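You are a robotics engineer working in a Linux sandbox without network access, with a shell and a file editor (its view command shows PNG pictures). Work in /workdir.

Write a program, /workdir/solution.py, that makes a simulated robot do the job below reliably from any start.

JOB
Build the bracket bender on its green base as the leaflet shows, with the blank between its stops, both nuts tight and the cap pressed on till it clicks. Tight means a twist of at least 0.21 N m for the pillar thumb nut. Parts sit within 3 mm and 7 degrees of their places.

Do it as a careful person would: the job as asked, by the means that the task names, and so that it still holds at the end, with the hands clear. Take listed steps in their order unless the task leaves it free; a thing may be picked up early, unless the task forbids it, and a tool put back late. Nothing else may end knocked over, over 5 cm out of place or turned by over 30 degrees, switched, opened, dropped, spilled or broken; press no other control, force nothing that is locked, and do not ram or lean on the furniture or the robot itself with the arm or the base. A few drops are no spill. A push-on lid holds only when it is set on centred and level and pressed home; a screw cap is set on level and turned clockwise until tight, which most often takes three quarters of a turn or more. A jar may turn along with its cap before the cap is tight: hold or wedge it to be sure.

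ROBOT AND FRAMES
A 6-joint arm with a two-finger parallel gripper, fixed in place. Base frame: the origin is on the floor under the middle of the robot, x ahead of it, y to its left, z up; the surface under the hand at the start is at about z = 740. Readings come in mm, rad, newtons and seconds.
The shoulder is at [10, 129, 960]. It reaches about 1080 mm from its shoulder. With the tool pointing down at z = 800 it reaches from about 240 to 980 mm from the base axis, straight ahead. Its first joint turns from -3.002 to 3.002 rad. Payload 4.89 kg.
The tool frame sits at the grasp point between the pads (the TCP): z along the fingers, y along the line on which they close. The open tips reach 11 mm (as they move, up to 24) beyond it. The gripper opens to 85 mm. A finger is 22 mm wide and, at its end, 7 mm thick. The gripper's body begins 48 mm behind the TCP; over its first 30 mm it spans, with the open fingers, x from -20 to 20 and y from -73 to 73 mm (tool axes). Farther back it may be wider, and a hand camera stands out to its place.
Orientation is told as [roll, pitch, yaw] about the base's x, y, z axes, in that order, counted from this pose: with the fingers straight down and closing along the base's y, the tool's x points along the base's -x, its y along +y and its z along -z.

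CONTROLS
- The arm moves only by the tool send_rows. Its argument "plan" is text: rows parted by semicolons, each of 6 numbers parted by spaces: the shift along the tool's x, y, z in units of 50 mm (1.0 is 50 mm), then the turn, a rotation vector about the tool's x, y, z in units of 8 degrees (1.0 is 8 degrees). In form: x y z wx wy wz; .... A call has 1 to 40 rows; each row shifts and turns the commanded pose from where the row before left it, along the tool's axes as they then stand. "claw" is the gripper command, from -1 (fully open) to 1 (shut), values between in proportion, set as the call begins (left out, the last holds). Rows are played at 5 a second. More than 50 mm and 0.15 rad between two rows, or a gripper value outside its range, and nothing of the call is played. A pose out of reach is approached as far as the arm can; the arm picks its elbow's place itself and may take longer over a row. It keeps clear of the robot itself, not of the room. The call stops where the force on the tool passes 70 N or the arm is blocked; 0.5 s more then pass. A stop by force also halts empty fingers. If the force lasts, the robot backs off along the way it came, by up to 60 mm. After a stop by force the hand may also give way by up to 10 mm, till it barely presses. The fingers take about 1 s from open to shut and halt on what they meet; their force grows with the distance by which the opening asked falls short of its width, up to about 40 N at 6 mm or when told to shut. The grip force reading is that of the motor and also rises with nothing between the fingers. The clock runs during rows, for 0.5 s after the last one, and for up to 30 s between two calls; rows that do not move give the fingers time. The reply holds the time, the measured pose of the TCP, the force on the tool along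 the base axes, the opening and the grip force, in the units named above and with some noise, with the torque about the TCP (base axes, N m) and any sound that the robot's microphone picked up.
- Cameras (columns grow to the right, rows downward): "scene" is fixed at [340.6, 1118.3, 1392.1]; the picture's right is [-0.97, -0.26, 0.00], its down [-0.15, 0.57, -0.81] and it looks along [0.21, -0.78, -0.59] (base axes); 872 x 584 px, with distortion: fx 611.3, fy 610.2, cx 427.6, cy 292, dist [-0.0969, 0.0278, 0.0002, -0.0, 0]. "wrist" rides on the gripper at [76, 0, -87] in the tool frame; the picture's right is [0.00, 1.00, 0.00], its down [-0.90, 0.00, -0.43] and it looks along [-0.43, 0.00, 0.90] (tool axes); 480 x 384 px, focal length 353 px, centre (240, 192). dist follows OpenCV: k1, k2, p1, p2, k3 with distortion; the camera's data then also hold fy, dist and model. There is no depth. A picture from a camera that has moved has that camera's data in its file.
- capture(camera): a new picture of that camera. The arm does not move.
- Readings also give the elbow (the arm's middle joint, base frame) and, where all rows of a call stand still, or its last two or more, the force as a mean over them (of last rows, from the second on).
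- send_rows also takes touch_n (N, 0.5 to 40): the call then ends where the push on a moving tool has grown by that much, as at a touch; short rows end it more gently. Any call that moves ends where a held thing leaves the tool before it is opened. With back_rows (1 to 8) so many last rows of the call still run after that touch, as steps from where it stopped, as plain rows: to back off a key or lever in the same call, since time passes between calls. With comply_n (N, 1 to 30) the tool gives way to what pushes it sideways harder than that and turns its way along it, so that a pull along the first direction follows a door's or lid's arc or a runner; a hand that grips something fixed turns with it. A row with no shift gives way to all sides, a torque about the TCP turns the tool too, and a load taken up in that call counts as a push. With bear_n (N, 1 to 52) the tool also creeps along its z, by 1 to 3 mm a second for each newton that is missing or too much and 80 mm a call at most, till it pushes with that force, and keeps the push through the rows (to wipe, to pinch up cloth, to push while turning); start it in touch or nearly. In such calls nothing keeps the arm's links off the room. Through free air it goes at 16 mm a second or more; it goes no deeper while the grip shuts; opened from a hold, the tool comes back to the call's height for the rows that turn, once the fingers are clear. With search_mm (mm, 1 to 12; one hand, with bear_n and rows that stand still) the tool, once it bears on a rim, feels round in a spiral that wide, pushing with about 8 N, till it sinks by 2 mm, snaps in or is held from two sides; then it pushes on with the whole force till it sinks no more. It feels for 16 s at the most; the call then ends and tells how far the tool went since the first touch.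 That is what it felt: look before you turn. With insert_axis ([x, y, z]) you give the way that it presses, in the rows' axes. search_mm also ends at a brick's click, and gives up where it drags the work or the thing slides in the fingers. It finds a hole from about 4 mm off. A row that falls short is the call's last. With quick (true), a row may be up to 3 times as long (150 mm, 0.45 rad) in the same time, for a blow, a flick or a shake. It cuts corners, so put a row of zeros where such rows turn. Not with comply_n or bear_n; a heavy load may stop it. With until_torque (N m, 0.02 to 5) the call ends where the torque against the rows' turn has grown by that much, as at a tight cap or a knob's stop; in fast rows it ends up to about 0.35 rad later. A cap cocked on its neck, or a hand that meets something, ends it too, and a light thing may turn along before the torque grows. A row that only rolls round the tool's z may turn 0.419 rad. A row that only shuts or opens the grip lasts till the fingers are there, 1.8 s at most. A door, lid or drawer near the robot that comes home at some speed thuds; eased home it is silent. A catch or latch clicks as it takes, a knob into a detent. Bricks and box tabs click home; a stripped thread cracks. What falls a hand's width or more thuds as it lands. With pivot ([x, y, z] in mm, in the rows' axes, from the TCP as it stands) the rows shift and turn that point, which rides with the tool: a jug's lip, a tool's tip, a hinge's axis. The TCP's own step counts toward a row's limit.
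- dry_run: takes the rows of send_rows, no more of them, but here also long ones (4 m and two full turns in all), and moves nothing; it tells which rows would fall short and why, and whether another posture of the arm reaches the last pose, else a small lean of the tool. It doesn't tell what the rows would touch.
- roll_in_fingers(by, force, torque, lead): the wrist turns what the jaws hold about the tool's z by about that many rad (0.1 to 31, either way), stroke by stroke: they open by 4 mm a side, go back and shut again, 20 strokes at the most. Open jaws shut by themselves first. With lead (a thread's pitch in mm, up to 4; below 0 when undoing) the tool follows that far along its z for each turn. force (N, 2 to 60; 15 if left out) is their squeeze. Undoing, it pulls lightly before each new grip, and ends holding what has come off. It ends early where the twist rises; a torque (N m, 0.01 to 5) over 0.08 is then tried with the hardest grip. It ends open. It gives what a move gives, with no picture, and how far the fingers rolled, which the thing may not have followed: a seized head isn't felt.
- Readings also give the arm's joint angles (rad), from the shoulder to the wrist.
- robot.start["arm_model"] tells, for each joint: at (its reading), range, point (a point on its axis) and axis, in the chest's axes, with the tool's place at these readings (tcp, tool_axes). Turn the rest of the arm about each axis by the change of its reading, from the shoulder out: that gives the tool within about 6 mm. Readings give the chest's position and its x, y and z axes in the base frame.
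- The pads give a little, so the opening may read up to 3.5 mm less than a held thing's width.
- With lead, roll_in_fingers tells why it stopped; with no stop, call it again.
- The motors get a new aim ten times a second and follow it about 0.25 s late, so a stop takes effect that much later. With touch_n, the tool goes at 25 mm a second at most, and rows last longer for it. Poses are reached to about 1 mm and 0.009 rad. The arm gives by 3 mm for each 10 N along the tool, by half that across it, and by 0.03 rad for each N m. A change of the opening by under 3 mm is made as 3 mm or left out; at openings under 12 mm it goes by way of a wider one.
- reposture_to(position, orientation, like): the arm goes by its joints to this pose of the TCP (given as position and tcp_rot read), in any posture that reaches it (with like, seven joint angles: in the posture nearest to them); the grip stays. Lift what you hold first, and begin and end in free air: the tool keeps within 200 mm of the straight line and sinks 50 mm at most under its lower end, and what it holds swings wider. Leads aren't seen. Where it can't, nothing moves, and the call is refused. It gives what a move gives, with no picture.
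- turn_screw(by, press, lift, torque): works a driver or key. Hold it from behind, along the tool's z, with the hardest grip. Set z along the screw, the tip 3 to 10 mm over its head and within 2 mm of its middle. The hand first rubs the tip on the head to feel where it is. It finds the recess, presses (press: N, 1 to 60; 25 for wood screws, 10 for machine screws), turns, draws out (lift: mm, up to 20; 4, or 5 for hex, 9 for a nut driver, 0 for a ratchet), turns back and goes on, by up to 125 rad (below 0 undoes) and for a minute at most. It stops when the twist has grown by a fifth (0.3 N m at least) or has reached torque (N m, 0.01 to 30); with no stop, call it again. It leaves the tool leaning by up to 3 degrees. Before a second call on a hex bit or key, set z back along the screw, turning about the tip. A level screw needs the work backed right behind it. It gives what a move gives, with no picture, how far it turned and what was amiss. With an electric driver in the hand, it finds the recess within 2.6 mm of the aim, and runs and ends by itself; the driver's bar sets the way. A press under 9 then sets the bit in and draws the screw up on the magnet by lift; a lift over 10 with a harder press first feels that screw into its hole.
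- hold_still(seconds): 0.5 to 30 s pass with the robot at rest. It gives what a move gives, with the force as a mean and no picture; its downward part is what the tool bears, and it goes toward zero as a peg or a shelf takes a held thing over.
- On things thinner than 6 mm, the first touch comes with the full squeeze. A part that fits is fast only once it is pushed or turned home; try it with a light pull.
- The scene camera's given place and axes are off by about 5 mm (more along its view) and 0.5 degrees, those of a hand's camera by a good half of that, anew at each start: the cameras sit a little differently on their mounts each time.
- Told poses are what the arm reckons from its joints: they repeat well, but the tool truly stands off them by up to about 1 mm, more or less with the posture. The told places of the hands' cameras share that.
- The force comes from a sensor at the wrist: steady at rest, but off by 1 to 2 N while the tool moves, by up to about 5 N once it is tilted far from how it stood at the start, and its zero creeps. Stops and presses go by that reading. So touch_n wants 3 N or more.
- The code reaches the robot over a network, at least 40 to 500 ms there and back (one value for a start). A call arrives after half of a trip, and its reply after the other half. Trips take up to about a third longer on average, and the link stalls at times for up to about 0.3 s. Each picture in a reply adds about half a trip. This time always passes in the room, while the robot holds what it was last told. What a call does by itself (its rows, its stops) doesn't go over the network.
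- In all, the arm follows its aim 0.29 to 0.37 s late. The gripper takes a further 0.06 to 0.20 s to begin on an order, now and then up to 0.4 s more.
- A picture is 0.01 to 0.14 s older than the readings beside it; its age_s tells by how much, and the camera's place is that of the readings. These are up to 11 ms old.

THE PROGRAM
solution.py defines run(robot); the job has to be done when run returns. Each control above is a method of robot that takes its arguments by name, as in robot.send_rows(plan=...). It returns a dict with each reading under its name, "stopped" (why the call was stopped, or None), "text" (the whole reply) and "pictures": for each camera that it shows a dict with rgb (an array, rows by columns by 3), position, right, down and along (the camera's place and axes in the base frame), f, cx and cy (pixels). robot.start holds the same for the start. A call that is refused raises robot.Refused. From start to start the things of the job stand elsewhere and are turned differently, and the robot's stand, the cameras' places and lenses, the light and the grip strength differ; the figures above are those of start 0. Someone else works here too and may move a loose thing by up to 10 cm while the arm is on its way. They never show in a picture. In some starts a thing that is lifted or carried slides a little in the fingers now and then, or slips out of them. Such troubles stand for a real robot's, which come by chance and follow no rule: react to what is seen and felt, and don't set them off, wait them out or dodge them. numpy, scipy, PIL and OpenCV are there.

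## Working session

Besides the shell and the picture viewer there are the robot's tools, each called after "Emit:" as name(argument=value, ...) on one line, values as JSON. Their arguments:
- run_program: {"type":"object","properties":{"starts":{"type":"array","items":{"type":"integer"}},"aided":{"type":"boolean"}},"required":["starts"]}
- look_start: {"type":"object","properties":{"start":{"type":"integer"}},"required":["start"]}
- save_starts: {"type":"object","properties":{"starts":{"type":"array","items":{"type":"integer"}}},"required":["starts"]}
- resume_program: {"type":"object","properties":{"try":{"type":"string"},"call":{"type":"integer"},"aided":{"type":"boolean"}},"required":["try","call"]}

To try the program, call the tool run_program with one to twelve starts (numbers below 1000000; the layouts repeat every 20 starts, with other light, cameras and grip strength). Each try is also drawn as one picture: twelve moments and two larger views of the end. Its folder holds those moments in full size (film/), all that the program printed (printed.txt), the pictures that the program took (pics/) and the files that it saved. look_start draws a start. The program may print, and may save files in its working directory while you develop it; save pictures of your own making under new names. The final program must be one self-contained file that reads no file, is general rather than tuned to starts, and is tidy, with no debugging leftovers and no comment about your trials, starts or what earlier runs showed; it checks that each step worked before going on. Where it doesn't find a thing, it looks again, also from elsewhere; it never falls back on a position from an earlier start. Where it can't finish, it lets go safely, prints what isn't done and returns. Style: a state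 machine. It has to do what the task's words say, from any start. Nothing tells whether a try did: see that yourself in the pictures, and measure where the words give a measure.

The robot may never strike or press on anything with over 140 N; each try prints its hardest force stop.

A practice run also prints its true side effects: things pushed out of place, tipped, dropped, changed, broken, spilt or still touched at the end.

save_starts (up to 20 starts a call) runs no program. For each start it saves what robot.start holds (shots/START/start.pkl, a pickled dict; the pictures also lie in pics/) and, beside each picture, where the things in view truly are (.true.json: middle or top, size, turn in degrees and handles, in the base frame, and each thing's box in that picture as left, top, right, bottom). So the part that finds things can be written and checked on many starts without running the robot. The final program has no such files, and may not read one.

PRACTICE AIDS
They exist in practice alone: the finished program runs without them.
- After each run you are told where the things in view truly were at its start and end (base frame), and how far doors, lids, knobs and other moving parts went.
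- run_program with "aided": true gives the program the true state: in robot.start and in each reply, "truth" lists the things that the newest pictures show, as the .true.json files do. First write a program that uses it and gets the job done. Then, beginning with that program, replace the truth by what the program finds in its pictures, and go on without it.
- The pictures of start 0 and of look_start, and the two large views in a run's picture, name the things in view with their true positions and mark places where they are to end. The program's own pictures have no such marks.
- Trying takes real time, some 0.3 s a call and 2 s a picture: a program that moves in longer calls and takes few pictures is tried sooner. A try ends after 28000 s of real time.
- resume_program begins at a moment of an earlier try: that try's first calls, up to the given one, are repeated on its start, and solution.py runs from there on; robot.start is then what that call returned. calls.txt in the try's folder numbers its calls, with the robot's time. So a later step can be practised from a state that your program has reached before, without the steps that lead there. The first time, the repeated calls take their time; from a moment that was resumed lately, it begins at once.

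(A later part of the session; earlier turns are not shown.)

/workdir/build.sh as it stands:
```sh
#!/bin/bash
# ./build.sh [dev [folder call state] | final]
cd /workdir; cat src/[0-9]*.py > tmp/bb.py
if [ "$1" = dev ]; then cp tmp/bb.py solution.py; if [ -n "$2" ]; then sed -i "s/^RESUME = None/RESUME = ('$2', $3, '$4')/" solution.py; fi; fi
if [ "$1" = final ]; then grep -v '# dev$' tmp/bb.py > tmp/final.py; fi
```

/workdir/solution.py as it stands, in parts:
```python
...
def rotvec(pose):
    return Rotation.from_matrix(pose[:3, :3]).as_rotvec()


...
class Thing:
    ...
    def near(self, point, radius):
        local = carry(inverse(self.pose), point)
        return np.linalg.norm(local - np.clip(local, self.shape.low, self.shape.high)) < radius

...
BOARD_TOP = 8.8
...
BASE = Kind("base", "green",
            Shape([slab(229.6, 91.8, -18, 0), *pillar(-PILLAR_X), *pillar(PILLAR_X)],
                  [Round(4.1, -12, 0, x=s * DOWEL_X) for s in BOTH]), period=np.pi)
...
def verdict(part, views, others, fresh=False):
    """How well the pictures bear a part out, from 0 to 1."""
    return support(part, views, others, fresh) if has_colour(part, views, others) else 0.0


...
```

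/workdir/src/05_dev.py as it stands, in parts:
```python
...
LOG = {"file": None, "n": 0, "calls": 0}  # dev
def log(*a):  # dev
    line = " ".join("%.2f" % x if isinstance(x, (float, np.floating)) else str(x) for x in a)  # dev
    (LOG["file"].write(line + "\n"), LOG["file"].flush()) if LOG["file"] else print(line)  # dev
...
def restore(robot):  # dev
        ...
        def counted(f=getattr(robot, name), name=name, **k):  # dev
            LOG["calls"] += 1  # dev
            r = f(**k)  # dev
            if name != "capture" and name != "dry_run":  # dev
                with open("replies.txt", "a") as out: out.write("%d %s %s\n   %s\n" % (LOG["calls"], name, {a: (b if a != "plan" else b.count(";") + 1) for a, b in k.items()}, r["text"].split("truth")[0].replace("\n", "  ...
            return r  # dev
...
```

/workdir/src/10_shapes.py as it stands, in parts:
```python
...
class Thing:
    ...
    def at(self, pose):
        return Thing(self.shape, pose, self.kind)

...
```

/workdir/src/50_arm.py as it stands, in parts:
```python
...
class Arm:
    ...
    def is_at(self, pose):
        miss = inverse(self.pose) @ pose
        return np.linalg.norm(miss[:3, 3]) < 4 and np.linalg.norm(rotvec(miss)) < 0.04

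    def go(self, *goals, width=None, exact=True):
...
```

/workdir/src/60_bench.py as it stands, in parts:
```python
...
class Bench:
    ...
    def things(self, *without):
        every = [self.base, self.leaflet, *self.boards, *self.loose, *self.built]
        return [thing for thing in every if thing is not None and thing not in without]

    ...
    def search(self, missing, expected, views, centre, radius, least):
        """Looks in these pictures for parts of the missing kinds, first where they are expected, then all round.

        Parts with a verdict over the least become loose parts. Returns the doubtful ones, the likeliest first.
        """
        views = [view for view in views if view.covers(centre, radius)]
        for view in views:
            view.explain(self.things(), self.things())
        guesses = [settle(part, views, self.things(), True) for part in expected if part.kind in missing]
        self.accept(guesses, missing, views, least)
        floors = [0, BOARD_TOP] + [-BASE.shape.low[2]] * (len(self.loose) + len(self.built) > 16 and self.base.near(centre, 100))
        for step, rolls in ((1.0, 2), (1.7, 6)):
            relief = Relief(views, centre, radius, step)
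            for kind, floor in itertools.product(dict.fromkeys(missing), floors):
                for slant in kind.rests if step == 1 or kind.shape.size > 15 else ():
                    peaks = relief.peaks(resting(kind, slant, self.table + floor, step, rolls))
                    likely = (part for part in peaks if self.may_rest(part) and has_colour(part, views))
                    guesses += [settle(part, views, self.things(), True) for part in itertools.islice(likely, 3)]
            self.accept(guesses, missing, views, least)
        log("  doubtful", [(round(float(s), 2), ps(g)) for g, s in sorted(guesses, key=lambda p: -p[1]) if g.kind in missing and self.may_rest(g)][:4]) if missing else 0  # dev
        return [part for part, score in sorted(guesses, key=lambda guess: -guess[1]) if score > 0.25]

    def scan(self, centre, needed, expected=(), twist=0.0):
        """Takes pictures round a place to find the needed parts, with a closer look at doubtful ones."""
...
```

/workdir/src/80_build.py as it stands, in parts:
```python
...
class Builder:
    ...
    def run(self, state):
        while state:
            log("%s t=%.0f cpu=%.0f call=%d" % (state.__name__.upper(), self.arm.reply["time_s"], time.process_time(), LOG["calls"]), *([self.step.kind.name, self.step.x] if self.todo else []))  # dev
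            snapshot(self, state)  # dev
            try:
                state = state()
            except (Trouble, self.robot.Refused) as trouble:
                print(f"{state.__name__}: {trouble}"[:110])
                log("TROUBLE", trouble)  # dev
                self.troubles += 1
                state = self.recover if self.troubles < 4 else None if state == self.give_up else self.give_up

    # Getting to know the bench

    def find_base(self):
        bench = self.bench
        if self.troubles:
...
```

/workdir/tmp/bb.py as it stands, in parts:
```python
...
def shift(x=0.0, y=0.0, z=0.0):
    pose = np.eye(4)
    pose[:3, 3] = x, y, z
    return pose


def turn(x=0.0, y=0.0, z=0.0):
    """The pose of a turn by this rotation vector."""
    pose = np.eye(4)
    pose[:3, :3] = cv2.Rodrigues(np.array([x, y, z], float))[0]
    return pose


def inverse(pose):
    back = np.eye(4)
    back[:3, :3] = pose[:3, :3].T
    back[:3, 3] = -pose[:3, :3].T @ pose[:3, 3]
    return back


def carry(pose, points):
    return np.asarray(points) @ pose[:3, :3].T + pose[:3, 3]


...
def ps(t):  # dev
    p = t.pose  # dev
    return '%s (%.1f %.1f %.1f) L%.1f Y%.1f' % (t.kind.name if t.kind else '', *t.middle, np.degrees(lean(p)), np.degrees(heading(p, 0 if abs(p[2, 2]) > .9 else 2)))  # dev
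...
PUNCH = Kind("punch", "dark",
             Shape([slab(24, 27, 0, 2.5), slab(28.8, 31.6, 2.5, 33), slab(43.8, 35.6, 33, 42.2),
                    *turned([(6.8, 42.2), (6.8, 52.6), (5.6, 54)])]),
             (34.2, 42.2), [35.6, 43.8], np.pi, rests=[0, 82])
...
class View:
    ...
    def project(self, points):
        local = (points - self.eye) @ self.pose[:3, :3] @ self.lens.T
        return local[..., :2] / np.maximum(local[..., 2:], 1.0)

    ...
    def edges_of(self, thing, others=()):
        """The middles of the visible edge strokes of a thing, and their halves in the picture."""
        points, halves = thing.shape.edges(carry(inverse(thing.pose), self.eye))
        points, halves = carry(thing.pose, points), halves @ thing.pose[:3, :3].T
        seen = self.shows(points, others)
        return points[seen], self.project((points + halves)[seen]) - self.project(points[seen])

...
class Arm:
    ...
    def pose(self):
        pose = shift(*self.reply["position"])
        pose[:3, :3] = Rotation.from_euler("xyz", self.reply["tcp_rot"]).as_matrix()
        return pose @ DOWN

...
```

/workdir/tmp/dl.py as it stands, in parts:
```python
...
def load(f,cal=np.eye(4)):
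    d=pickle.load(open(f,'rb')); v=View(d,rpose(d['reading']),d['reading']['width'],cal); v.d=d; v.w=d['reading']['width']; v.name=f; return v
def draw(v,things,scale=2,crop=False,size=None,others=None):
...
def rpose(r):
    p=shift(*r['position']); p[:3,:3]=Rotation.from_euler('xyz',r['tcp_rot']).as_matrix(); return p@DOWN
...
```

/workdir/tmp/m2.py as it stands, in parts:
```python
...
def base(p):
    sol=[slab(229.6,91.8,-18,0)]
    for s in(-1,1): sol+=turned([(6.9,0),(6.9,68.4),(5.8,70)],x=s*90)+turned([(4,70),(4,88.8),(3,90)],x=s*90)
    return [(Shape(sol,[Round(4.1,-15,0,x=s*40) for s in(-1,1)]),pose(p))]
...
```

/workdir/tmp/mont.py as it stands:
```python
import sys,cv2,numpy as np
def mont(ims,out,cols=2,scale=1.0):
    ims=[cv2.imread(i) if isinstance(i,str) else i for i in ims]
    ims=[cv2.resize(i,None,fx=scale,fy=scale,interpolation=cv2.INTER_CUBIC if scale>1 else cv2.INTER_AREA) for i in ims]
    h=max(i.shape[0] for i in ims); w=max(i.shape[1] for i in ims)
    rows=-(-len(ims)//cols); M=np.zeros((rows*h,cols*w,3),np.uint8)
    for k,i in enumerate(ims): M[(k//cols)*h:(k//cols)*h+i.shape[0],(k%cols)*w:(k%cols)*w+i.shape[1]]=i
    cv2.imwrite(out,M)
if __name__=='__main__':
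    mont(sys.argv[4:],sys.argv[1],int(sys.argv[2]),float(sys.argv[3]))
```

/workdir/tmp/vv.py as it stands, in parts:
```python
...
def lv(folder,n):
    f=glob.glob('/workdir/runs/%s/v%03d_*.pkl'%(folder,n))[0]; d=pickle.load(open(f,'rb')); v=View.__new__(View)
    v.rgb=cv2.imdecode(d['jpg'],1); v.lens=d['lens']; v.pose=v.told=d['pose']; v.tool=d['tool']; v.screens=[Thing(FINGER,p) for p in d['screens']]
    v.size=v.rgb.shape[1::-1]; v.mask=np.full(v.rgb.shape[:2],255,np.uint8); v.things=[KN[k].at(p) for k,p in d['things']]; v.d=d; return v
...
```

```bash
cd /workdir; python - <<'E'
import re
def sub(f,a,b):
    s=open(f).read(); assert s.count(a)==1,(f,a,s.count(a)); open(f,'w').write(s.replace(a,b))
sub('src/60_bench.py','''        floors = [0, BOARD_TOP] + [-BASE.shape.low[2]] * (len(self.loose) + len(self.built) > 16 and self.base.near(centre, 100))
''','''        floors = [0, BOARD_TOP] + ([-BASE.shape.low[2]] if self.base.near(centre, 100) else [])
''')
sub('src/60_bench.py','''        return [part for part, score in sorted(guesses, key=lambda guess: -guess[1]) if score > 0.25]
''','''        return [part for part, score in sorted(guesses, key=lambda guess: -guess[1])
                if score > 0.25 and verdict(part, views, self.things(), True) > 0.25]
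''')
sub('src/50_arm.py','''        return np.linalg.norm(miss[:3, 3]) < 4 and np.linalg.norm(rotvec(miss)) < 0.04
''','''        return (np.linalg.norm(miss[:3, 3]) < 3 + 0.4 * np.linalg.norm(self.reply["ft_force"])
                and np.linalg.norm(rotvec(miss)) < 0.03 + 0.04 * np.linalg.norm(self.reply["ft_torque"]))
''')
sub('src/05_dev.py','''            if name != "capture" and name != "dry_run":  # dev
''','''            with open("calls.pkl", "ab") as out: pickle.dump((LOG["calls"], name, k, {a: (b if a != "pictures" else {c: {e: g for e, g in d.items() if e != "rgb"} for c, d in b.items()}) for a, b in r.items() if a != "truth"}), out)  # dev
            if name != "capture" and name != "dry_run":  # dev
''')
sub('src/80_build.py','''                state = self.recover if self.troubles < 4 else None if state == self.give_up else self.give_up
''','''                state = self.recover if self.troubles < 4 else None if state == self.give_up else self.give_up
            except Exception as e:  # dev
                log(traceback.format_exc())  # dev
                print("CRASH", repr(e)[:80])  # dev
                return  # dev
''')
E
./build.sh dev; python -c "import ast;ast.parse(open('solution.py').read())"; pip list 2>/dev/null | grep -i -E "flake|lint|ruff"; sed -n 1,52p runs/013_start26/log.txt | cut -c1-220
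```

```text
FIND_BASE t=0 cpu=0 call=0 dowel -40.00
FIND_BOARDS t=4 cpu=1 call=4 dowel -40.00
  board punch board (602.0 -47.7 752.8) L0.6 Y-90.2 0.85
  board die board (608.5 506.1 754.3) L0.1 Y-92.2 0.74
FIND_LEAFLET t=13 cpu=1 call=8 dowel -40.00
  leaflet leaflet (834.6 230.0 874.9) L61.8 Y179.5 0.53 22.40
ADJUST_CAMERA t=17 cpu=1 call=10 dowel -40.00
cal rms 0.25 [-1.11 -4.02  2.59] [-0.21 -0.12  0.44] 7
  base base (593.9 240.5 794.0) L0.1 Y47.7 740.01
FIND_PARTS t=48 cpu=2 call=26 dowel -40.00
  board punch board (599.4 -50.6 752.1) L0.3 Y-90.2 0.37
  [v001 scan]
  [v002 scan]
  [v003 scan]
  [v004 scan]
  [v005 scan]
  [v006 scan]
  found nut (596.9 -148.6 757.4) L0.0 Y-93.6 0.72
  found washer (524.8 -92.4 759.0) L0.0 Y-92.2 0.71
  found plate (671.1 -50.7 763.5) L0.0 Y-90.1 0.67
  found washer (597.0 -92.5 758.9) L0.0 Y-92.1 0.62
  found bush (525.1 -36.3 758.2) L0.0 Y-91.8 0.60
  found nut (535.9 -162.5 757.3) L0.0 Y-0.2 0.67
  found cap (538.5 18.7 760.1) L0.0 Y0.0 0.59
  doubtful [(0.6, 'bush (525.1 -36.3 758.2) L0.0 Y-91.8'), (0.56, 'bush (597.2 -36.4 758.4) L0.0 Y-91.9'), (0.55, 'bush (597.3 -36.5 758.5) L0.0 Y-0.0'), (0.55, 'bush (597.2 -36.4 758.4) L0.0 Y-0.1')]
 close look at bush (525.1 -36.3 758.2) L0.0 Y-91.8
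  [v007 close]
  [v008 close]
  doubtful [(0.25, 'bush (523.9 -39.2 758.6) L0.0 Y0.0'), (0.23, 'bush (526.2 -43.2 762.0) L66.0 Y119.3'), (0.22, 'bush (524.9 -47.0 761.7) L66.0 Y102.7'), (0.22, 'bush (523.8 -38.3 758.8) L180.0 Y179.9')]
 close look at bush (597.2 -36.4 758.4) L0.0 Y-91.9
  [v009 close]
  [v010 close]
  found bush (597.0 -36.5 757.9) L0.0 Y-92.1 0.66
  doubtful []
 close look at punch (584.7 121.7 765.0) L81.9 Y87.2
  [v011 close]
  [v012 close]
  doubtful [(0.46, 'punch (584.5 121.5 764.7) L81.9 Y87.6'), (0.44, 'punch (584.3 121.6 765.2) L82.0 Y88.8'), (0.27, 'punch (574.6 120.7 761.0) L82.0 Y100.1'), (0.26, 'punch (582.6 108.7 761.2) L82.0 Y-180.0')]
 close look at punch (579.9 110.2 761.3) L82.0 Y8.1
  [v013 close]
  [v014 close]
  doubtful [(0.43, 'punch (584.5 121.0 765.6) L82.0 Y88.2'), (0.3, 'punch (574.9 119.2 761.2) L82.1 Y94.8'), (0.27, 'punch (574.3 119.8 761.0) L82.1 Y101.8'), (0.27, 'punch (574.9 117.8 769.6) L81.9 Y119.2')]
  board die board (609.6 502.7 751.6) L0.3 Y-93.0 0.42
  [v015 scan]
  [v016 scan]
  [v017 scan]
  [v018 scan]
  [v019 scan]
  [v020 scan]
  found blank (604.3 454.7 762.2) L0.0 Y-93.0 0.78
  found spring (681.5 584.0 771.7) L0.0 Y-69.3 0.69
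  found spring seat (552.0 603.4 759.0) L0.0 Y-97.9 0.64
```

Emit:
run_program(starts=[22,23,28])

```text
start 22: the program ran to its end; ended at 511 s after 260 calls; force stops 0; side effects: none; picture: runs/014_start22/film.png
truly, at the start (base frame, mm): bender base middle [609.0, 368.0, 794.0], turned -175.0 degrees; channel die middle [663.0, 557.0, 761.0], turned -84.0 degrees; scribed bracket blank middle [595.0, 550.0, 762.0], turned -84.0 degrees; punch plate middle [672.0, 50.0, 763.0], turned -90.0 degrees; forming punch middle [631.0, 209.0, 767.0], turned -172.0 degrees; steel dowel middle [648.0, 653.0, 764.0], turned -156.0 degrees; blank stop middle [525.0, 515.0, 763.0], turned -84.0 degrees; spring seat middle [520.0, 689.0, 759.0], turned -84.0 degrees; urethane spring middle [591.0, 684.0, 771.0], turned -84.0 degrees; guide bush middle [525.0, 110.0, 759.0], turned -67.0 degrees; pillar washer middle [526.0, 8.0, 759.0], turned -90.0 degrees; steel dowel middle [520.0, 602.0, 764.0], turned -44.0 degrees; blank stop middle [528.0, 485.0, 763.0], turned -84.0 degrees; spring seat middle [526.0, 637.0, 759.0], turned -84.0 degrees; urethane spring middle [651.0, 710.0, 771.0], turned 81.0 degrees; guide bush middle [598.0, 64.0, 759.0], turned -90.0 degrees
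truly, at the end (base frame, mm): bender base middle [609.0, 368.0, 794.0], turned -175.0 degrees; channel die middle [609.0, 369.0, 770.0], turned -175.0 degrees; scribed bracket blank middle [595.0, 550.0, 762.0], turned -84.0 degrees; punch plate middle [672.0, 50.0, 763.0], turned -90.0 degrees; forming punch middle [631.0, 209.0, 767.0], turned -172.0 degrees; blank stop middle [548.0, 364.0, 784.0], turned -102.0 degrees; spring seat middle [520.0, 689.0, 759.0], turned -84.0 degrees; urethane spring middle [591.0, 684.0, 771.0], turned -84.0 degrees; guide bush middle [525.0, 110.0, 759.0], turned -67.0 degrees; blank stop middle [670.0, 374.0, 784.0], turned -95.0 degrees; spring seat middle [526.0, 637.0, 759.0], turned -84.0 degrees; urethane spring middle [651.0, 710.0, 771.0], turned 81.0 degrees; guide bush middle [598.0, 64.0, 759.0], turned -90.0 degrees; striking cap middle [519.0, 185.0, 756.0], turned 19.0 degrees; punch parts board middle [600.0, 50.0, 752.0], turned -90.0 degrees; bender leaflet middle [847.0, 266.0, 873.0], turned -88.0 degrees
release: the arm did not arrive (out of reach)
Not done: stop, blank, spring seat, spring seat, spring, spring, plate, bush, bush, punch, washer, washer, nut, nut, cap

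start 23: the program ran to its end; ended at 515 s after 267 calls; force stops 0; side effects: none; picture: runs/014_start23/film.png
truly, at the start (base frame, mm): bender base middle [646.0, 38.0, 794.0], turned 6.0 degrees; channel die middle [716.0, 246.0, 761.0], turned -95.0 degrees; scribed bracket blank middle [648.0, 252.0, 762.0], turned -95.0 degrees; punch plate middle [718.0, -246.0, 763.0], turned -91.0 degrees; forming punch middle [626.0, -124.0, 776.0], turned 2.0 degrees; steel dowel middle [566.0, 419.0, 764.0], turned 109.0 degrees; blank stop middle [572.0, 231.0, 763.0], turned -95.0 degrees; spring seat middle [601.0, 403.0, 759.0], turned -95.0 degrees; urethane spring middle [674.0, 421.0, 771.0], turned 146.0 degrees; guide bush middle [573.0, -229.0, 759.0], turned -91.0 degrees; pillar washer middle [571.0, -285.0, 759.0], turned -91.0 degrees; steel dowel middle [683.0, 344.0, 764.0], turned 9.0 degrees; blank stop middle [569.0, 201.0, 763.0], turned -95.0 degrees; spring seat middle [597.0, 351.0, 759.0], turned -95.0 degrees; urethane spring middle [730.0, 378.0, 771.0], turned -95.0 degrees; guide bush middle [644.0, -231.0, 759.0], turned -91.0 degrees
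truly, at the end (base frame, mm): bender base middle [646.0, 38.0, 794.0], turned 6.0 degrees; channel die middle [647.0, 38.0, 770.0], turned -174.0 degrees; scribed bracket blank middle [648.0, 252.0, 762.0], turned -95.0 degrees; punch plate middle [718.0, -246.0, 763.0], turned -91.0 degrees; forming punch middle [626.0, -124.0, 776.0], turned 2.0 degrees; blank stop middle [585.0, 31.0, 784.0], turned -100.0 degrees; spring seat middle [601.0, 403.0, 759.0], turned -95.0 degrees; urethane spring middle [674.0, 421.0, 771.0], turned 146.0 degrees; guide bush middle [573.0, -229.0, 759.0], turned -91.0 degrees; pillar washer middle [571.0, -285.0, 759.0], turned -91.0 degrees; blank stop middle [604.0, 22.0, 786.0], turned 92.0 degrees; spring seat middle [597.0, 351.0, 759.0], turned -95.0 degrees; urethane spring middle [730.0, 378.0, 771.0], turned -95.0 degrees; guide bush middle [644.0, -231.0, 759.0], turned -91.0 degrees; pillar washer middle [643.0, -287.0, 759.0], turned -91.0 degrees; striking cap middle [569.0, -144.0, 760.0], turned 11.0 degrees
release: the arm did not arrive (out of reach)
release: the arm did not arrive (out of reach)
release: the arm did not arrive (out of reach)
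hunt: there is no place to look from
hunt: there is no place to look from
Not done: stop, stop, blank, spring seat, spring seat, spring, spring, plate, bush, bush, punch, washer, washer, nut, nut, cap

start 28: the program ran to its end; ended at 266 s after 133 calls; force stops 0; side effects: none; picture: runs/014_start28/film.png
truly, at the start (base frame, mm): bender base middle [585.0, 294.0, 794.0], turned -173.0 degrees; channel die middle [666.0, 552.0, 761.0], turned -90.0 degrees; scribed bracket blank middle [598.0, 552.0, 762.0], turned -90.0 degrees; punch plate middle [678.0, 58.0, 763.0], turned -91.0 degrees; forming punch middle [592.0, 168.0, 776.0], turned -6.0 degrees; steel dowel middle [645.0, 717.0, 764.0], turned 173.0 degrees; blank stop middle [524.0, 524.0, 763.0], turned -90.0 degrees; spring seat middle [538.0, 698.0, 759.0], turned -90.0 degrees; urethane spring middle [587.0, 658.0, 771.0], turned -66.0 degrees; guide bush middle [519.0, 89.0, 759.0], turned -108.0 degrees; pillar washer middle [531.0, 17.0, 759.0], turned -91.0 degrees; steel dowel middle [576.0, 731.0, 755.0], turned 31.0 degrees; blank stop middle [524.0, 494.0, 763.0], turned -90.0 degrees; spring seat middle [538.0, 646.0, 759.0], turned -90.0 degrees; urethane spring middle [681.0, 712.0, 771.0], turned 99.0 degrees; guide bush middle [604.0, 72.0, 759.0], turned -91.0 degrees
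truly, at the end (base frame, mm): bender base middle [585.0, 294.0, 794.0], turned -173.0 degrees; channel die middle [666.0, 552.0, 761.0], turned -90.0 degrees; scribed bracket blank middle [598.0, 552.0, 762.0], turned -90.0 degrees; punch plate middle [678.0, 58.0, 763.0], turned -91.0 degrees; forming punch middle [592.0, 168.0, 776.0], turned -6.0 degrees; blank stop middle [524.0, 524.0, 763.0], turned -90.0 degrees; spring seat middle [538.0, 698.0, 759.0], turned -90.0 degrees; urethane spring middle [587.0, 658.0, 771.0], turned -66.0 degrees; guide bush middle [519.0, 89.0, 759.0], turned -108.0 degrees; pillar washer middle [531.0, 17.0, 759.0], turned -91.0 degrees; steel dowel middle [576.0, 731.0, 755.0], turned 31.0 degrees; blank stop middle [524.0, 494.0, 763.0], turned -90.0 degrees; spring seat middle [538.0, 646.0, 759.0], turned -90.0 degrees; urethane spring middle [681.0, 712.0, 771.0], turned 99.0 degrees; guide bush middle [604.0, 72.0, 759.0], turned -91.0 degrees; pillar washer middle [603.0, 16.0, 759.0], turned -91.0 degrees
choose: there is no room to grip the dowel
choose: there is no room to grip the dowel
choose: there is no room to grip the dowel
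choose: there is no room to grip the dowel
Not done: dowel, die, stop, stop, blank, spring seat, spring seat, spring, spring, plate, bush, bush, punch, washer, washer, nut, nut, cap
```

```bash
cd /workdir; for s in 22 23; do echo == $s; grep -n -B16 -m1 'TROUBLE' runs/014_start$s/log.txt | cut -c1-200; done; grep -E 'found|doubt' runs/014_start28/log.txt | grep dowel | cut -c1-250
cat > tmp/tc.py <<'E'
# reconstruct commanded pose and compare with readings
from dl import *
def calls(folder):
    f=open('/workdir/runs/%s/calls.pkl'%folder,'rb'); out=[]
    while True:
        try: out.append(pickle.load(f))
        except EOFError: return out
if __name__=='__main__':
    C=calls(sys.argv[1]); lo,hi=int(sys.argv[2]),int(sys.argv[3]); cmd=rpose(pickle.load(open('/workdir/runs/%s/first.pkl'%sys.argv[1],'rb')))
    for n,name,k,r in C:
        if name=='send_rows':
            rows=[np.array(x.split(),float) for x in k['plan'].split(';')]
            for x in rows: cmd=cmd@shift(*x[:3]*50)@turn(*x[3:]*np.radians(8))
            p=rpose(r)
            if lo<=n<=hi: print(n,len(rows),{a:round(b,2) for a,b in k.items() if a not in('plan','insert_axis')},'last',np.round(rows[-1][:3]*50,1),'err',np.round(p[:3,3]-cmd[:3,3],1),np.round(1000*rotvec(p@inverse(cmd))),'F',r['ft_force'],r['stopped'] or '')
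            if r['stopped']: cmd=p
E
cd tmp; python tc.py 014_start22 50 135
```

```text
== 22
143-  aim stop (524.8 515.5 764.4) L0.0 Y-84.7 0.75 (0.08 -0.16 -0.00 | 0.0 0.0 0.0)
144-  [v027 aim]
145-TAKE t=255 cpu=19 call=122 stop 61.40
146-  at (0.33 0.14 -0.10 | 0.0 -0.1 0.2) 21.60
147-  shut 7.60 29.10 [0.8, -0.5, 0.4]
148-  lifted 7.60 [0.2, -0.4, -0.5] [0.06, 0.01, 0.0]
149-BRING t=263 cpu=19 call=126 stop 61.40
150-  load 0.44 [ 0.13 -0.01  0.1 ] [-0.01 -0.03  0.  ] 7.60
151-  load 0.51 [-1.36 -0.02  2.57] [-0.01  0.77  0.  ] 7.60
152-  [v028 load]
153-  base 0.54 (0.06 0.30 0.01 | -0.0 0.0 -0.2)
154-INSERT t=267 cpu=19 call=128 stop 61.40
155-  start (0.03 -0.39 0.38 | 0.2 0.0 0.2)
156-  entry False [-0.   -0.58  6.42] [0.0, -0.3, 0.1]
157-  bottom False [ 0.3  -0.48  1.02] 0.00 [-1.8, -1.3, 10.3]
158-RELEASE t=273 cpu=19 call=131 stop 61.40
159:TROUBLE the arm did not arrive (out of reach)
== 23
107-BRING t=204 cpu=21 call=100 die 0
108-  load 0.40 [-0.59 -0.17  0.24] [ 0.11 -0.23  0.11] 56.00
109-  load 0.22 [-3.94 -0.22  0.41] [-0.03  2.24 -0.15] 56.00
110-  [v024 load]
111-  base 0.05 (0.00 -0.10 0.00 | 0.0 -0.0 -0.0)
112-INSERT t=210 cpu=21 call=102 die 0
113-  start (-0.29 -0.17 -0.07 | -0.4 -0.1 -0.3)
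114-  entry False [ 0.81 -0.04 18.47] [-1.0, 0.1, 8.3]
115-  bottom True [ 0.41 -0.14 10.97] 0.00 [0.4, -0.7, -3.8]
116-  SEARCH [-0.49  1.26 -5.53]  [-0.148, 0.593, 0.0, 1.806, 2.396, 1.574, -0.269]
117-elbow: [296.1, -27.9, 1312.0]
118-joints allow a turn about the tool's z of: [3.316, -2.793]
119-the tool went since the first touch: [-0.6, 1.1, -0.1]
120-chest position: [-0.3, 0.1, 960.1]
121-chest axes: [[1.0, 0.0, 0.0003], [0.0, 1.0, 0.0], [-0.0003, 0.0, 1.0]]
122-RELEASE t=234 cpu=21 call=106 die 0
123:TROUBLE the arm did not arrive (out of reach)
  found dowel (645.2 718.2 764.7) L0.0 Y0.3 0.60
  doubtful [(0.6, 'dowel (645.2 718.2 764.7) L0.0 Y0.3'), (0.55, 'stop (523.2 525.5 763.3) L0.0 Y-97.1'), (0.54, 'stop (523.1 525.6 762.9) L0.0 Y-0.0'), (0.49, 'die (665.8 553.1 760.8) L0.0 Y89.9')]
  doubtful [(0.57, 'stop (523.5 525.4 763.0) L0.0 Y-97.2'), (0.48, 'stop (523.4 495.8 762.7) L0.0 Y0.1'), (0.35, 'stop (524.5 495.5 762.7) L180.0 Y-180.0'), (0.24, 'dowel (555.0 555.5 753.0) L90.0 Y173.7')]
  found dowel (609.4 510.9 753.0) L90.0 Y172.9 0.55
51 11 {'claw': -1.0} last [0. 0. 0.] err [-0.4  0.3  0.5] [ 1.  3. -2.] F [0.1, 0.0, 0.3] 
53 10 {'claw': -1.0} last [0. 0. 0.] err [-0.2  0.2  0. ] [ 1.  5. -2.] F [0.5, 0.1, 0.7] 
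55 10 {'claw': -1.0} last [0. 0. 0.] err [-0.7  0.3  0.8] [ 3. -2. -0.] F [0.5, 0.5, -0.2] 
57 21 {'claw': -0.22} last [0. 0. 0.] err [-0.2  0.2  0. ] [-1.  1.  2.] F [-0.2, -0.2, 0.4] 
59 6 {'claw': 0.48} last [0. 0. 0.] err [-0.5  0.2  0.2] [1. 2. 2.] F [-0.2, -0.6, 0.5] 
60 6 {'touch_n': 6} last [0. 0. 2.] err [-0.1  0.3  0. ] [1. 2. 2.] F [0.7, -0.1, -0.1] 
61 1 {'claw': 1.0} last [0. 0. 0.] err [-0.1  0.3 -0.1] [1. 2. 2.] F [0.2, -0.1, -0.3] 
62 3 {'touch_n': 30} last [0. 0. 0.] err [-0.1  0.3  0.3] [1. 3. 2.] F [0.5, 0.2, -0.2] 
63 18 {} last [0. 0. 0.] err [-0.3  0.3  0.5] [-3.  2. -2.] F [0.5, -0.3, -0.6] 
65 6 {} last [0. 0. 0.] err [-0.3 -0.1  0.1] [ 1.  0. -0.] F [0.1, 0.7, -0.3] 
66 5 {'touch_n': 14} last [-0.   0.   1.6] err [ 0.  -0.2 -0.1] [-2.  0.  1.] F [0.2, -1.9, 1.0] 
67 4 {'touch_n': 12} last [-0.  0.  2.] err [ 0.1 -0.3  2.9] [-2. -1.  1.] F [0.6, -3.8, 7.2] 
68 1 {'claw': 0.65} last [0. 0. 0.] err [-0.  -0.2  2.9] [-3. -3. -0.] F [0.3, -0.3, -0.3] 
69 2 {} last [ -0.    0.  -22.5] err [-0.8 -0.   0.1] [-1.  1. -0.] F [0.0, 0.1, -0.2] 
70 6 {'claw': -0.13} last [0. 0. 0.] err [-0.7 -0.1  0.1] [1. 0. 2.] F [0.7, -0.4, -0.2] 
72 2 {} last [ -0.1   0.  -24.1] err [-1.  -0.1  0. ] [1. 0. 2.] F [0.5, 0.0, -0.4] 
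73 16 {'claw': -0.22} last [0. 0. 0.] err [-0.3  0.1  0.4] [-4.  0. -5.] F [-0.1, -0.8, -0.1] 
75 6 {'claw': 0.48} last [0. 0. 0.] err [-0.5  0.3  0.2] [-2.  2. -3.] F [-0.2, -0.1, -0.2] 
76 6 {'touch_n': 6} last [ 0. -0.  2.] err [-0.3 -0.2 -0. ] [-2.  2. -3.] F [0.6, 0.0, 0.8] 
77 1 {'claw': 1.0} last [0. 0. 0.] err [-0.3 -0.2 -0.1] [-2.  2. -3.] F [0.5, 0.1, 0.9] 
78 3 {'touch_n': 30} last [0. 0. 0.] err [-0.2  0.2  0.3] [-2.  2. -3.] F [1.1, -0.3, -0.5] 
79 19 {} last [0. 0. 0.] err [-0.5 -0.1 -0. ] [-2. -1.  1.] F [0.6, 0.4, 0.4] 
81 6 {} last [0. 0. 0.] err [-0.5 -0.1  0. ] [-0. -3.  0.] F [0.7, -0.4, 0.5] 
82 5 {'touch_n': 14} last [-0.   0.   1.6] err [-0.2 -0.6  0.5] [-4. -2. -1.] F [0.2, -2.0, -0.1] 
83 4 {'touch_n': 12} last [-0.  0.  2.] err [-0.1 -0.5  1.7] [-4. -2. -1.] F [-0.6, -3.9, 5.3] 
84 1 {'claw': 0.65} last [0. 0. 0.] err [-0.2 -0.6  1.7] [-2. -4. -1.] F [0.8, -0.2, 0.5] 
85 2 {} last [  0.   -0.  -22.5] err [-0.2  0.3  0.3] [-2. -4. -1.] F [0.2, -0.1, -0.1] 
86 6 {'claw': -0.13} last [0. 0. 0.] err [-0.4  0.2 -0.1] [-2. -4. -4.] F [0.1, 0.1, 0.0] 
88 2 {} last [ -0.   -0.  -23.9] err [-0.5  0.2 -0.2] [-2. -4. -4.] F [0.2, -0.1, 0.2] 
89 18 {'claw': -1.0} last [0. 0. 0.] err [ 0.2  0.4 -0.2] [ 2. -0. -4.] F [-0.5, 0.3, 1.0] 
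91 6 {'claw': -0.53} last [0. 0. 0.] err [-0.8 -0.4 -0.1] [-0. -0. -4.] F [0.5, -0.2, 0.0] 
92 7 {'touch_n': 6} last [-0. -0.  2.] err [-0.3 -0.1  0.2] [-0. -0. -2.] F [0.1, 0.1, 0.6] 
93 1 {'claw': 1.0} last [0. 0. 0.] err [ 0.  -0.1  0.5] [-0. -2. -2.] F [-0.8, -0.7, 3.7] 
94 3 {'touch_n': 30} last [0. 0. 0.] err [-0.5 -0.2 -0.4] [ 3. -2. -2.] F [0.1, 0.2, -3.0] 
95 25 {} last [0. 0. 0.] err [-0.1  0.2 -0.3] [-6.  2. -2.] F [-0.1, 0.0, -3.6] 
97 6 {} last [0. 0. 0.] err [-0.2  0.2  0.3] [-1. -1.  0.] F [0.2, 0.4, -3.0] 
98 5 {'touch_n': 14} last [0.  0.  1.6] err [-0.3  0.2 -0.2] [-1. -1.  0.] F [0.3, -0.4, -3.2] 
99 4 {'touch_n': 12} last [0. 0. 2.] err [-0.4 -0.2  3. ] [-6.  2.  0.] F [-0.4, -1.2, 3.8] 
100 1 {'claw': -0.48} last [0. 0. 0.] err [-0.5 -0.2  3.1] [-6. -0.  0.] F [0.0, -0.2, -0.3] 
101 2 {} last [  0.    0.  -22.5] err [-0.6 -0.5  0.2] [3. 1. 0.] F [0.7, -0.1, -0.3] 
102 6 {'claw': -1.0} last [0. 0. 0.] err [-0.5 -0.4  0. ] [ 3. -1.  0.] F [0.2, -0.8, -0.1] 
104 2 {} last [ -0.1   0.2 -24. ] err [-1.  -0.6  0.1] [ 3. -1.  0.] F [1.5, 0.1, 0.3] 
105 12 {'claw': -0.22} last [0. 0. 0.] err [-0.6  0.1  0.1] [-0. -3.  0.] F [-0.1, 0.0, 0.5] 
107 6 {'claw': 0.49} last [0. 0. 0.] err [-1.  -0.4 -0.2] [-2. -1. -6.] F [-0.1, 0.0, -0.2] 
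108 5 {'touch_n': 6} last [ 0. -0.  2.] err [-0.3  0.1 -0.3] [-2. -1. -6.] F [0.4, 0.2, 0.2] 
109 1 {'claw': 1.0} last [0. 0. 0.] err [-0.2 -0.  -0.2] [-2. -1. -6.] F [0.6, -0.8, 0.1] 
110 3 {'touch_n': 30} last [0. 0. 0.] err [-0.6 -0.  -0.3] [-0.  0. -6.] F [-0.1, -0.9, 0.7] 
111 15 {} last [0. 0. 0.] err [-0.6 -0.6 -0.3] [-2. -1. -2.] F [-0.6, 0.0, 0.2] 
113 6 {} last [0. 0. 0.] err [-0.9 -0.3  0. ] [ 3. -1. -2.] F [0.5, 0.2, 0.0] 
114 5 {'touch_n': 14} last [-0.   0.   1.6] err [-0.3 -0.5 -0.2] [ 3. -1. -2.] F [1.1, -0.6, 0.7] 
115 4 {'touch_n': 12} last [-0.  0.  2.] err [-0.3 -0.4  1.7] [ 4. -1. -2.] F [-1.4, -0.4, 5.2] 
116 1 {'claw': 0.65} last [0. 0. 0.] err [-0.3 -0.4  1.6] [ 3. -1. -2.] F [-0.7, 0.0, 0.7] 
117 2 {} last [  0.   -0.  -22.5] err [-0.6 -0.5  0.4] [ 4. -1. -2.] F [1.0, -0.2, 0.0] 
118 6 {'claw': -0.12} last [0. 0. 0.] err [-0.4 -0.4  0.1] [ 5. -3. -1.] F [-0.2, -0.5, 0.4] 
120 1 {} last [ -0.1   0.1 -25.6] err [-0.3 -0.3  0. ] [ 5. -3. -1.] F [0.3, 1.0, 0.0] 
121 14 {'claw': -0.22} last [0. 0. 0.] err [-0.3  0.3  0.1] [-3. -2.  2.] F [0.3, 0.3, 0.5] 
123 6 {'claw': 0.49} last [0. 0. 0.] err [ 0.  -0.2 -0.1] [-2. -3. -2.] F [0.8, -0.4, 0.1] 
124 5 {'touch_n': 6} last [0. 0. 2.] err [-0.5  0.   0.2] [-2. -3. -2.] F [0.5, 0.1, 0.0] 
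125 1 {'claw': 1.0} last [0. 0. 0.] err [-0.4 -0.1  0.4] [-2. -3. -2.] F [0.8, -0.5, 0.4] 
126 3 {'touch_n': 30} last [0. 0. 0.] err [-0.5  0.2 -0. ] [-2. -3. -2.] F [0.2, -0.4, -0.5] 
127 14 {} last [0. 0. 0.] err [-0.4 -0.3  0.2] [ 1. -2.  1.] F [0.3, -0.4, 0.2] 
129 6 {} last [0. 0. 0.] err [-0.2 -0.7 -0.1] [-2. -3. -2.] F [0.3, 0.0, -0.4] 
130 5 {'touch_n': 14} last [-0.   0.   1.6] err [-0.3 -0.9 -0.3] [-2. -3. -2.] F [0.0, -0.3, 0.1] 
131 4 {'touch_n': 12} last [-0.  0.  2.] err [ 0.  -0.7  3.8] [-2. -3. -2.] F [-1.8, -1.3, 10.3] 
132 1 {'claw': 0.65} last [0. 0. 0.] err [ 0.  -0.7  3.7] [-2. -3. -2.] F [0.1, 0.1, 0.3] 
133 2 {} last [ -0.    0.  -22.5] err [-0.3 -0.7 -0. ] [-2. -3. -2.] F [-0.1, -0.3, -0.1] 
134 1 {'claw': 0.49} last [0. 0. 0.] err [-0.3 -0.6  0.1] [-2. -3. -2.] F [1.0, -0.4, 0.0] 
135 1 {} last [  0.   0. -40.] err [-0.4 -0.1  0.2] [-2. -3. -2.] F [0.3, 0.1, -0.4] 
```

```bash
cd /workdir/tmp; python tc.py 014_start23 94 108; sed -n 96,108p ../runs/014_start23/log.txt; python vv.py 014_start23 2 1.3 23 24
```

```text
94 2 {} last [  0.1   0.1 -23.8] err [-0.1 -0.9 -1.6] [-1. -1. -1.] F [0.5, -1.0, 0.1] 
95 20 {'claw': -1.0} last [0. 0. 0.] err [ 0.5 -1.2 -1.8] [-3. -2. -1.] F [0.3, -0.5, -0.1] 
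97 6 {'claw': -0.53} last [0. 0. 0.] err [ 0.7 -1.5 -1.4] [-0.  0. -2.] F [0.3, -0.7, 0.1] 
98 7 {'touch_n': 6} last [0. 0. 2.] err [ 0.6 -1.2 -1.4] [ 2.  0. -2.] F [0.1, -0.7, 0.1] 
99 1 {'claw': 1.0} last [0. 0. 0.] err [ 0.2 -1.5 -1.3] [-6.  5. -3.] F [-0.9, 1.8, 0.1] 
100 3 {'touch_n': 30} last [0. 0. 0.] err [ 0.3 -1.6 -1.6] [-0. -1. -2.] F [-0.2, -0.7, -3.9] 
101 23 {} last [0. 0. 0.] err [ 0.4 -1.  -1.8] [-6.  3. -4.] F [0.5, 0.1, -3.8] 
103 6 {} last [0. 0. 0.] err [ 0.6 -1.2 -1.8] [1. 1. 1.] F [0.3, -0.5, -3.8] 
104 5 {'touch_n': 14} last [-0.  -0.   1.6] err [ 1.1 -1.2  3.6] [1. 4. 1.] F [-1.0, 0.1, 8.3] 
105 4 {'touch_n': 12} last [-0. -0.  2.] err [ 0.7 -1.4 11.6] [3. 4. 1.] F [0.4, -0.7, -3.8] stopped in row 3: the force on the tool changed by as much as was asked; the commanded pose now lies on the row's line, as far along as the tool got
106 5 {'bear_n': 14, 'search_mm': 4} last [0. 0. 0.] err [ -0.9   1.4 -16.5] [-11.  -0.  10.] F [-6.2, -0.8, 9.2] 
107 1 {'claw': -0.48} last [0. 0. 0.] err [ -1.2   1.4 -16.4] [-11.   2.  10.] F [0.3, -0.6, -0.5] 
108 2 {} last [ -0.    0.  -22.5] err [  0.3   2.2 -20.9] [-13.  -1.  10.] F [0.9, -0.6, -0.2] 
  check 0.58 (-0.03 0.20 -0.31 | -0.0 -0.0 0.0) [-0.    0.2  -0.31]
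  [v022 check]
CHOOSE t=188 cpu=21 call=93 die 0
  plan die (716.2 246.5 761.5) L0.0 Y85.0 tilt 0.00 slant None open 65 room 8.74 lean 0.00 short 0.00 load [28.    0.   28.82]
AIM t=188 cpu=21 call=93 die 0
  aim die (716.2 246.4 761.5) L0.0 Y85.0 0.47 (-0.10 0.02 -0.00 | 0.0 0.0 -0.0)
  [v023 aim]
TAKE t=195 cpu=21 call=96 die 0
  at (-0.20 0.06 -0.37 | -0.2 -0.2 0.0) 64.80
  shut 56.00 20.80 [-0.9, 1.8, 0.1]
  lifted 56.00 [-0.2, -0.7, -3.9] [0.18, -0.05, 0.01]
BRING t=204 cpu=21 call=100 die 0
  load 0.40 [-0.59 -0.17  0.24] [ 0.11 -0.23  0.11] 56.00
```

View /workdir/tmp/a.png

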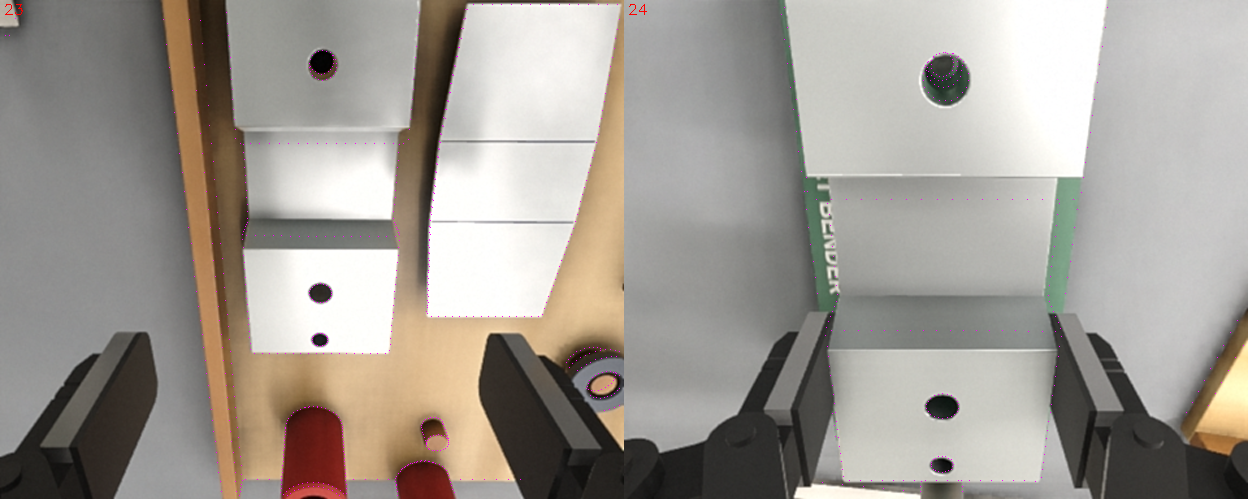

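```bash
cd /workdir/tmp; cat > t20.py <<'E'
from vv import *
v=lv('014_start23',24); t=v.things[-1]; print(ps(t), carry(inverse(t.pose),v.eye))
p,h=v.edges_of(t); q=carry(inverse(t.pose),p); px=v.project(p)
m=(abs(px[:,1]-199/1.3)<3)&(abs(px[:,0]-240)<60); print(q[m][:5], px[m][:5])
m=(abs(px[:,1]-177/1.3)<5)&(abs(px[:,0]-240)<60); print(q[m][:5], px[m][:5])
E
python t20.py
```

```text
die (647.2 39.1 802.8) lean 0.5 yaw 5.9 [-47.451  -1.528 113.826]
[[-16.4   -17.111  24.   ]
 [-16.4   -14.     24.   ]
 [-16.4   -10.889  24.   ]
 [-16.4    -7.778  24.   ]
 [-16.4    -4.667  24.   ]] [[182.282 152.614]
 [193.885 152.625]
 [205.491 152.637]
 [217.098 152.648]
 [228.707 152.66 ]]
[] []
```

```bash
cd /workdir/tmp; cat > t21.py <<'E'
from vv import *
ims=[]
for f,n in (('014_start23',23),('014_start23',24)):
    v=lv(f,n); t=v.things[-1]; s=2.6
    im=cv2.resize(v.rgb[:,:,::-1],None,fx=s,fy=s,interpolation=cv2.INTER_CUBIC)
    for q in (v.project(v.edges_of(t)[0])+.5)*s-.5: cv2.circle(im,(int(round(q[0])),int(round(q[1]))),2,(255,0,255),-1)
    ims.append(im[:, int(130*s):int(370*s)])
mont(ims,'a.png',2)
E
python t21.py
```

```text
(no output)
```

View /workdir/tmp/a.png

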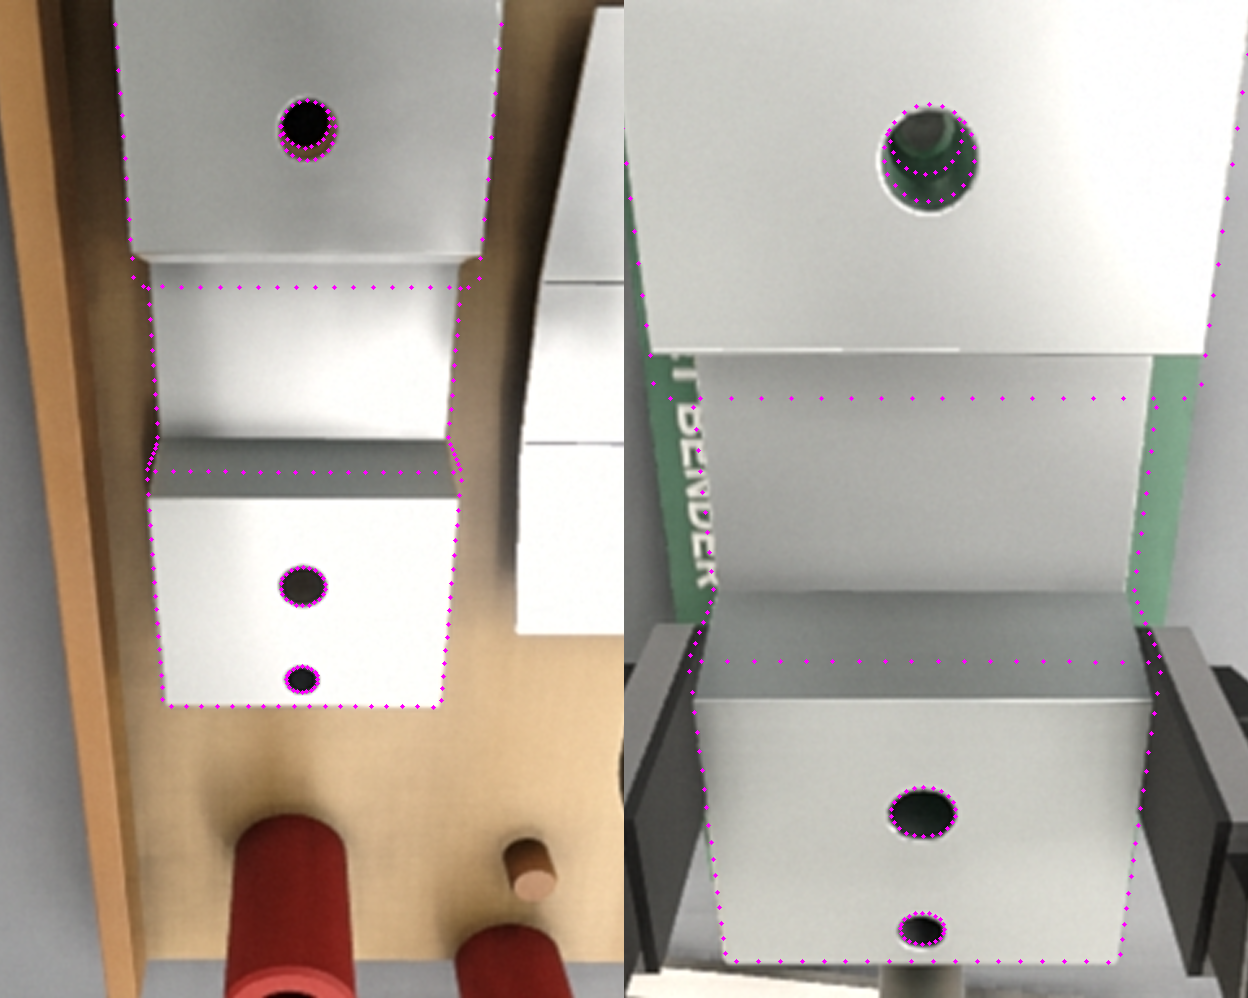

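```bash
cd /workdir/tmp; cat > t22.py <<'E'
from vv import *
def onplane(v,t,px,z):
    r=v.pose[:3,:3]@np.linalg.inv(v.lens)@[*px,1]; b=inverse(t.pose); e=carry(b,v.eye); r=b[:3,:3]@r
    return e+r*(z-e[2])/r[2]
if __name__=='__main__':
  v=lv('014_start23',23); t=v.things[-1]; s=2.6; k=624/ (240*2.6)
  for (x,y),z in (((300,255),24),((300,263),8.8),((300,438),8.8),((300,497),24),((300,707),24)):
    print(onplane(v,t,((x+.5)/s-.5+130,(y+.5)/s-.5),z))
  ims=[]
  for n in (11,12,13,14):
    v=lv('013_start26',n); t=PUNCH.at(v.things[-1].pose) if n<13 else t
    ims.append(draw(v,[t],4,crop=25,size=420))
  for f in ('014_start22','014_start23'):
    for g in sorted(glob.glob('../runs/%s/v0[01]*_close.pkl'%f)):
      v=lv(f,int(g.split('/v')[1][:3]))
      if v.things[-1].kind is PUNCH: ims.append(draw(v,v.things[-1:],4,crop=25,size=420))
  print(len(ims)); mont(ims[:6],'a.png',3)
E
python t22.py
```

```text
[-21.462  -0.944  24.   ]
[-17.293  -0.773   8.8  ]
[15.954 -0.536  8.8  ]
[21.38  -0.638 24.   ]
[68.233 -0.304 24.   ]
4
```

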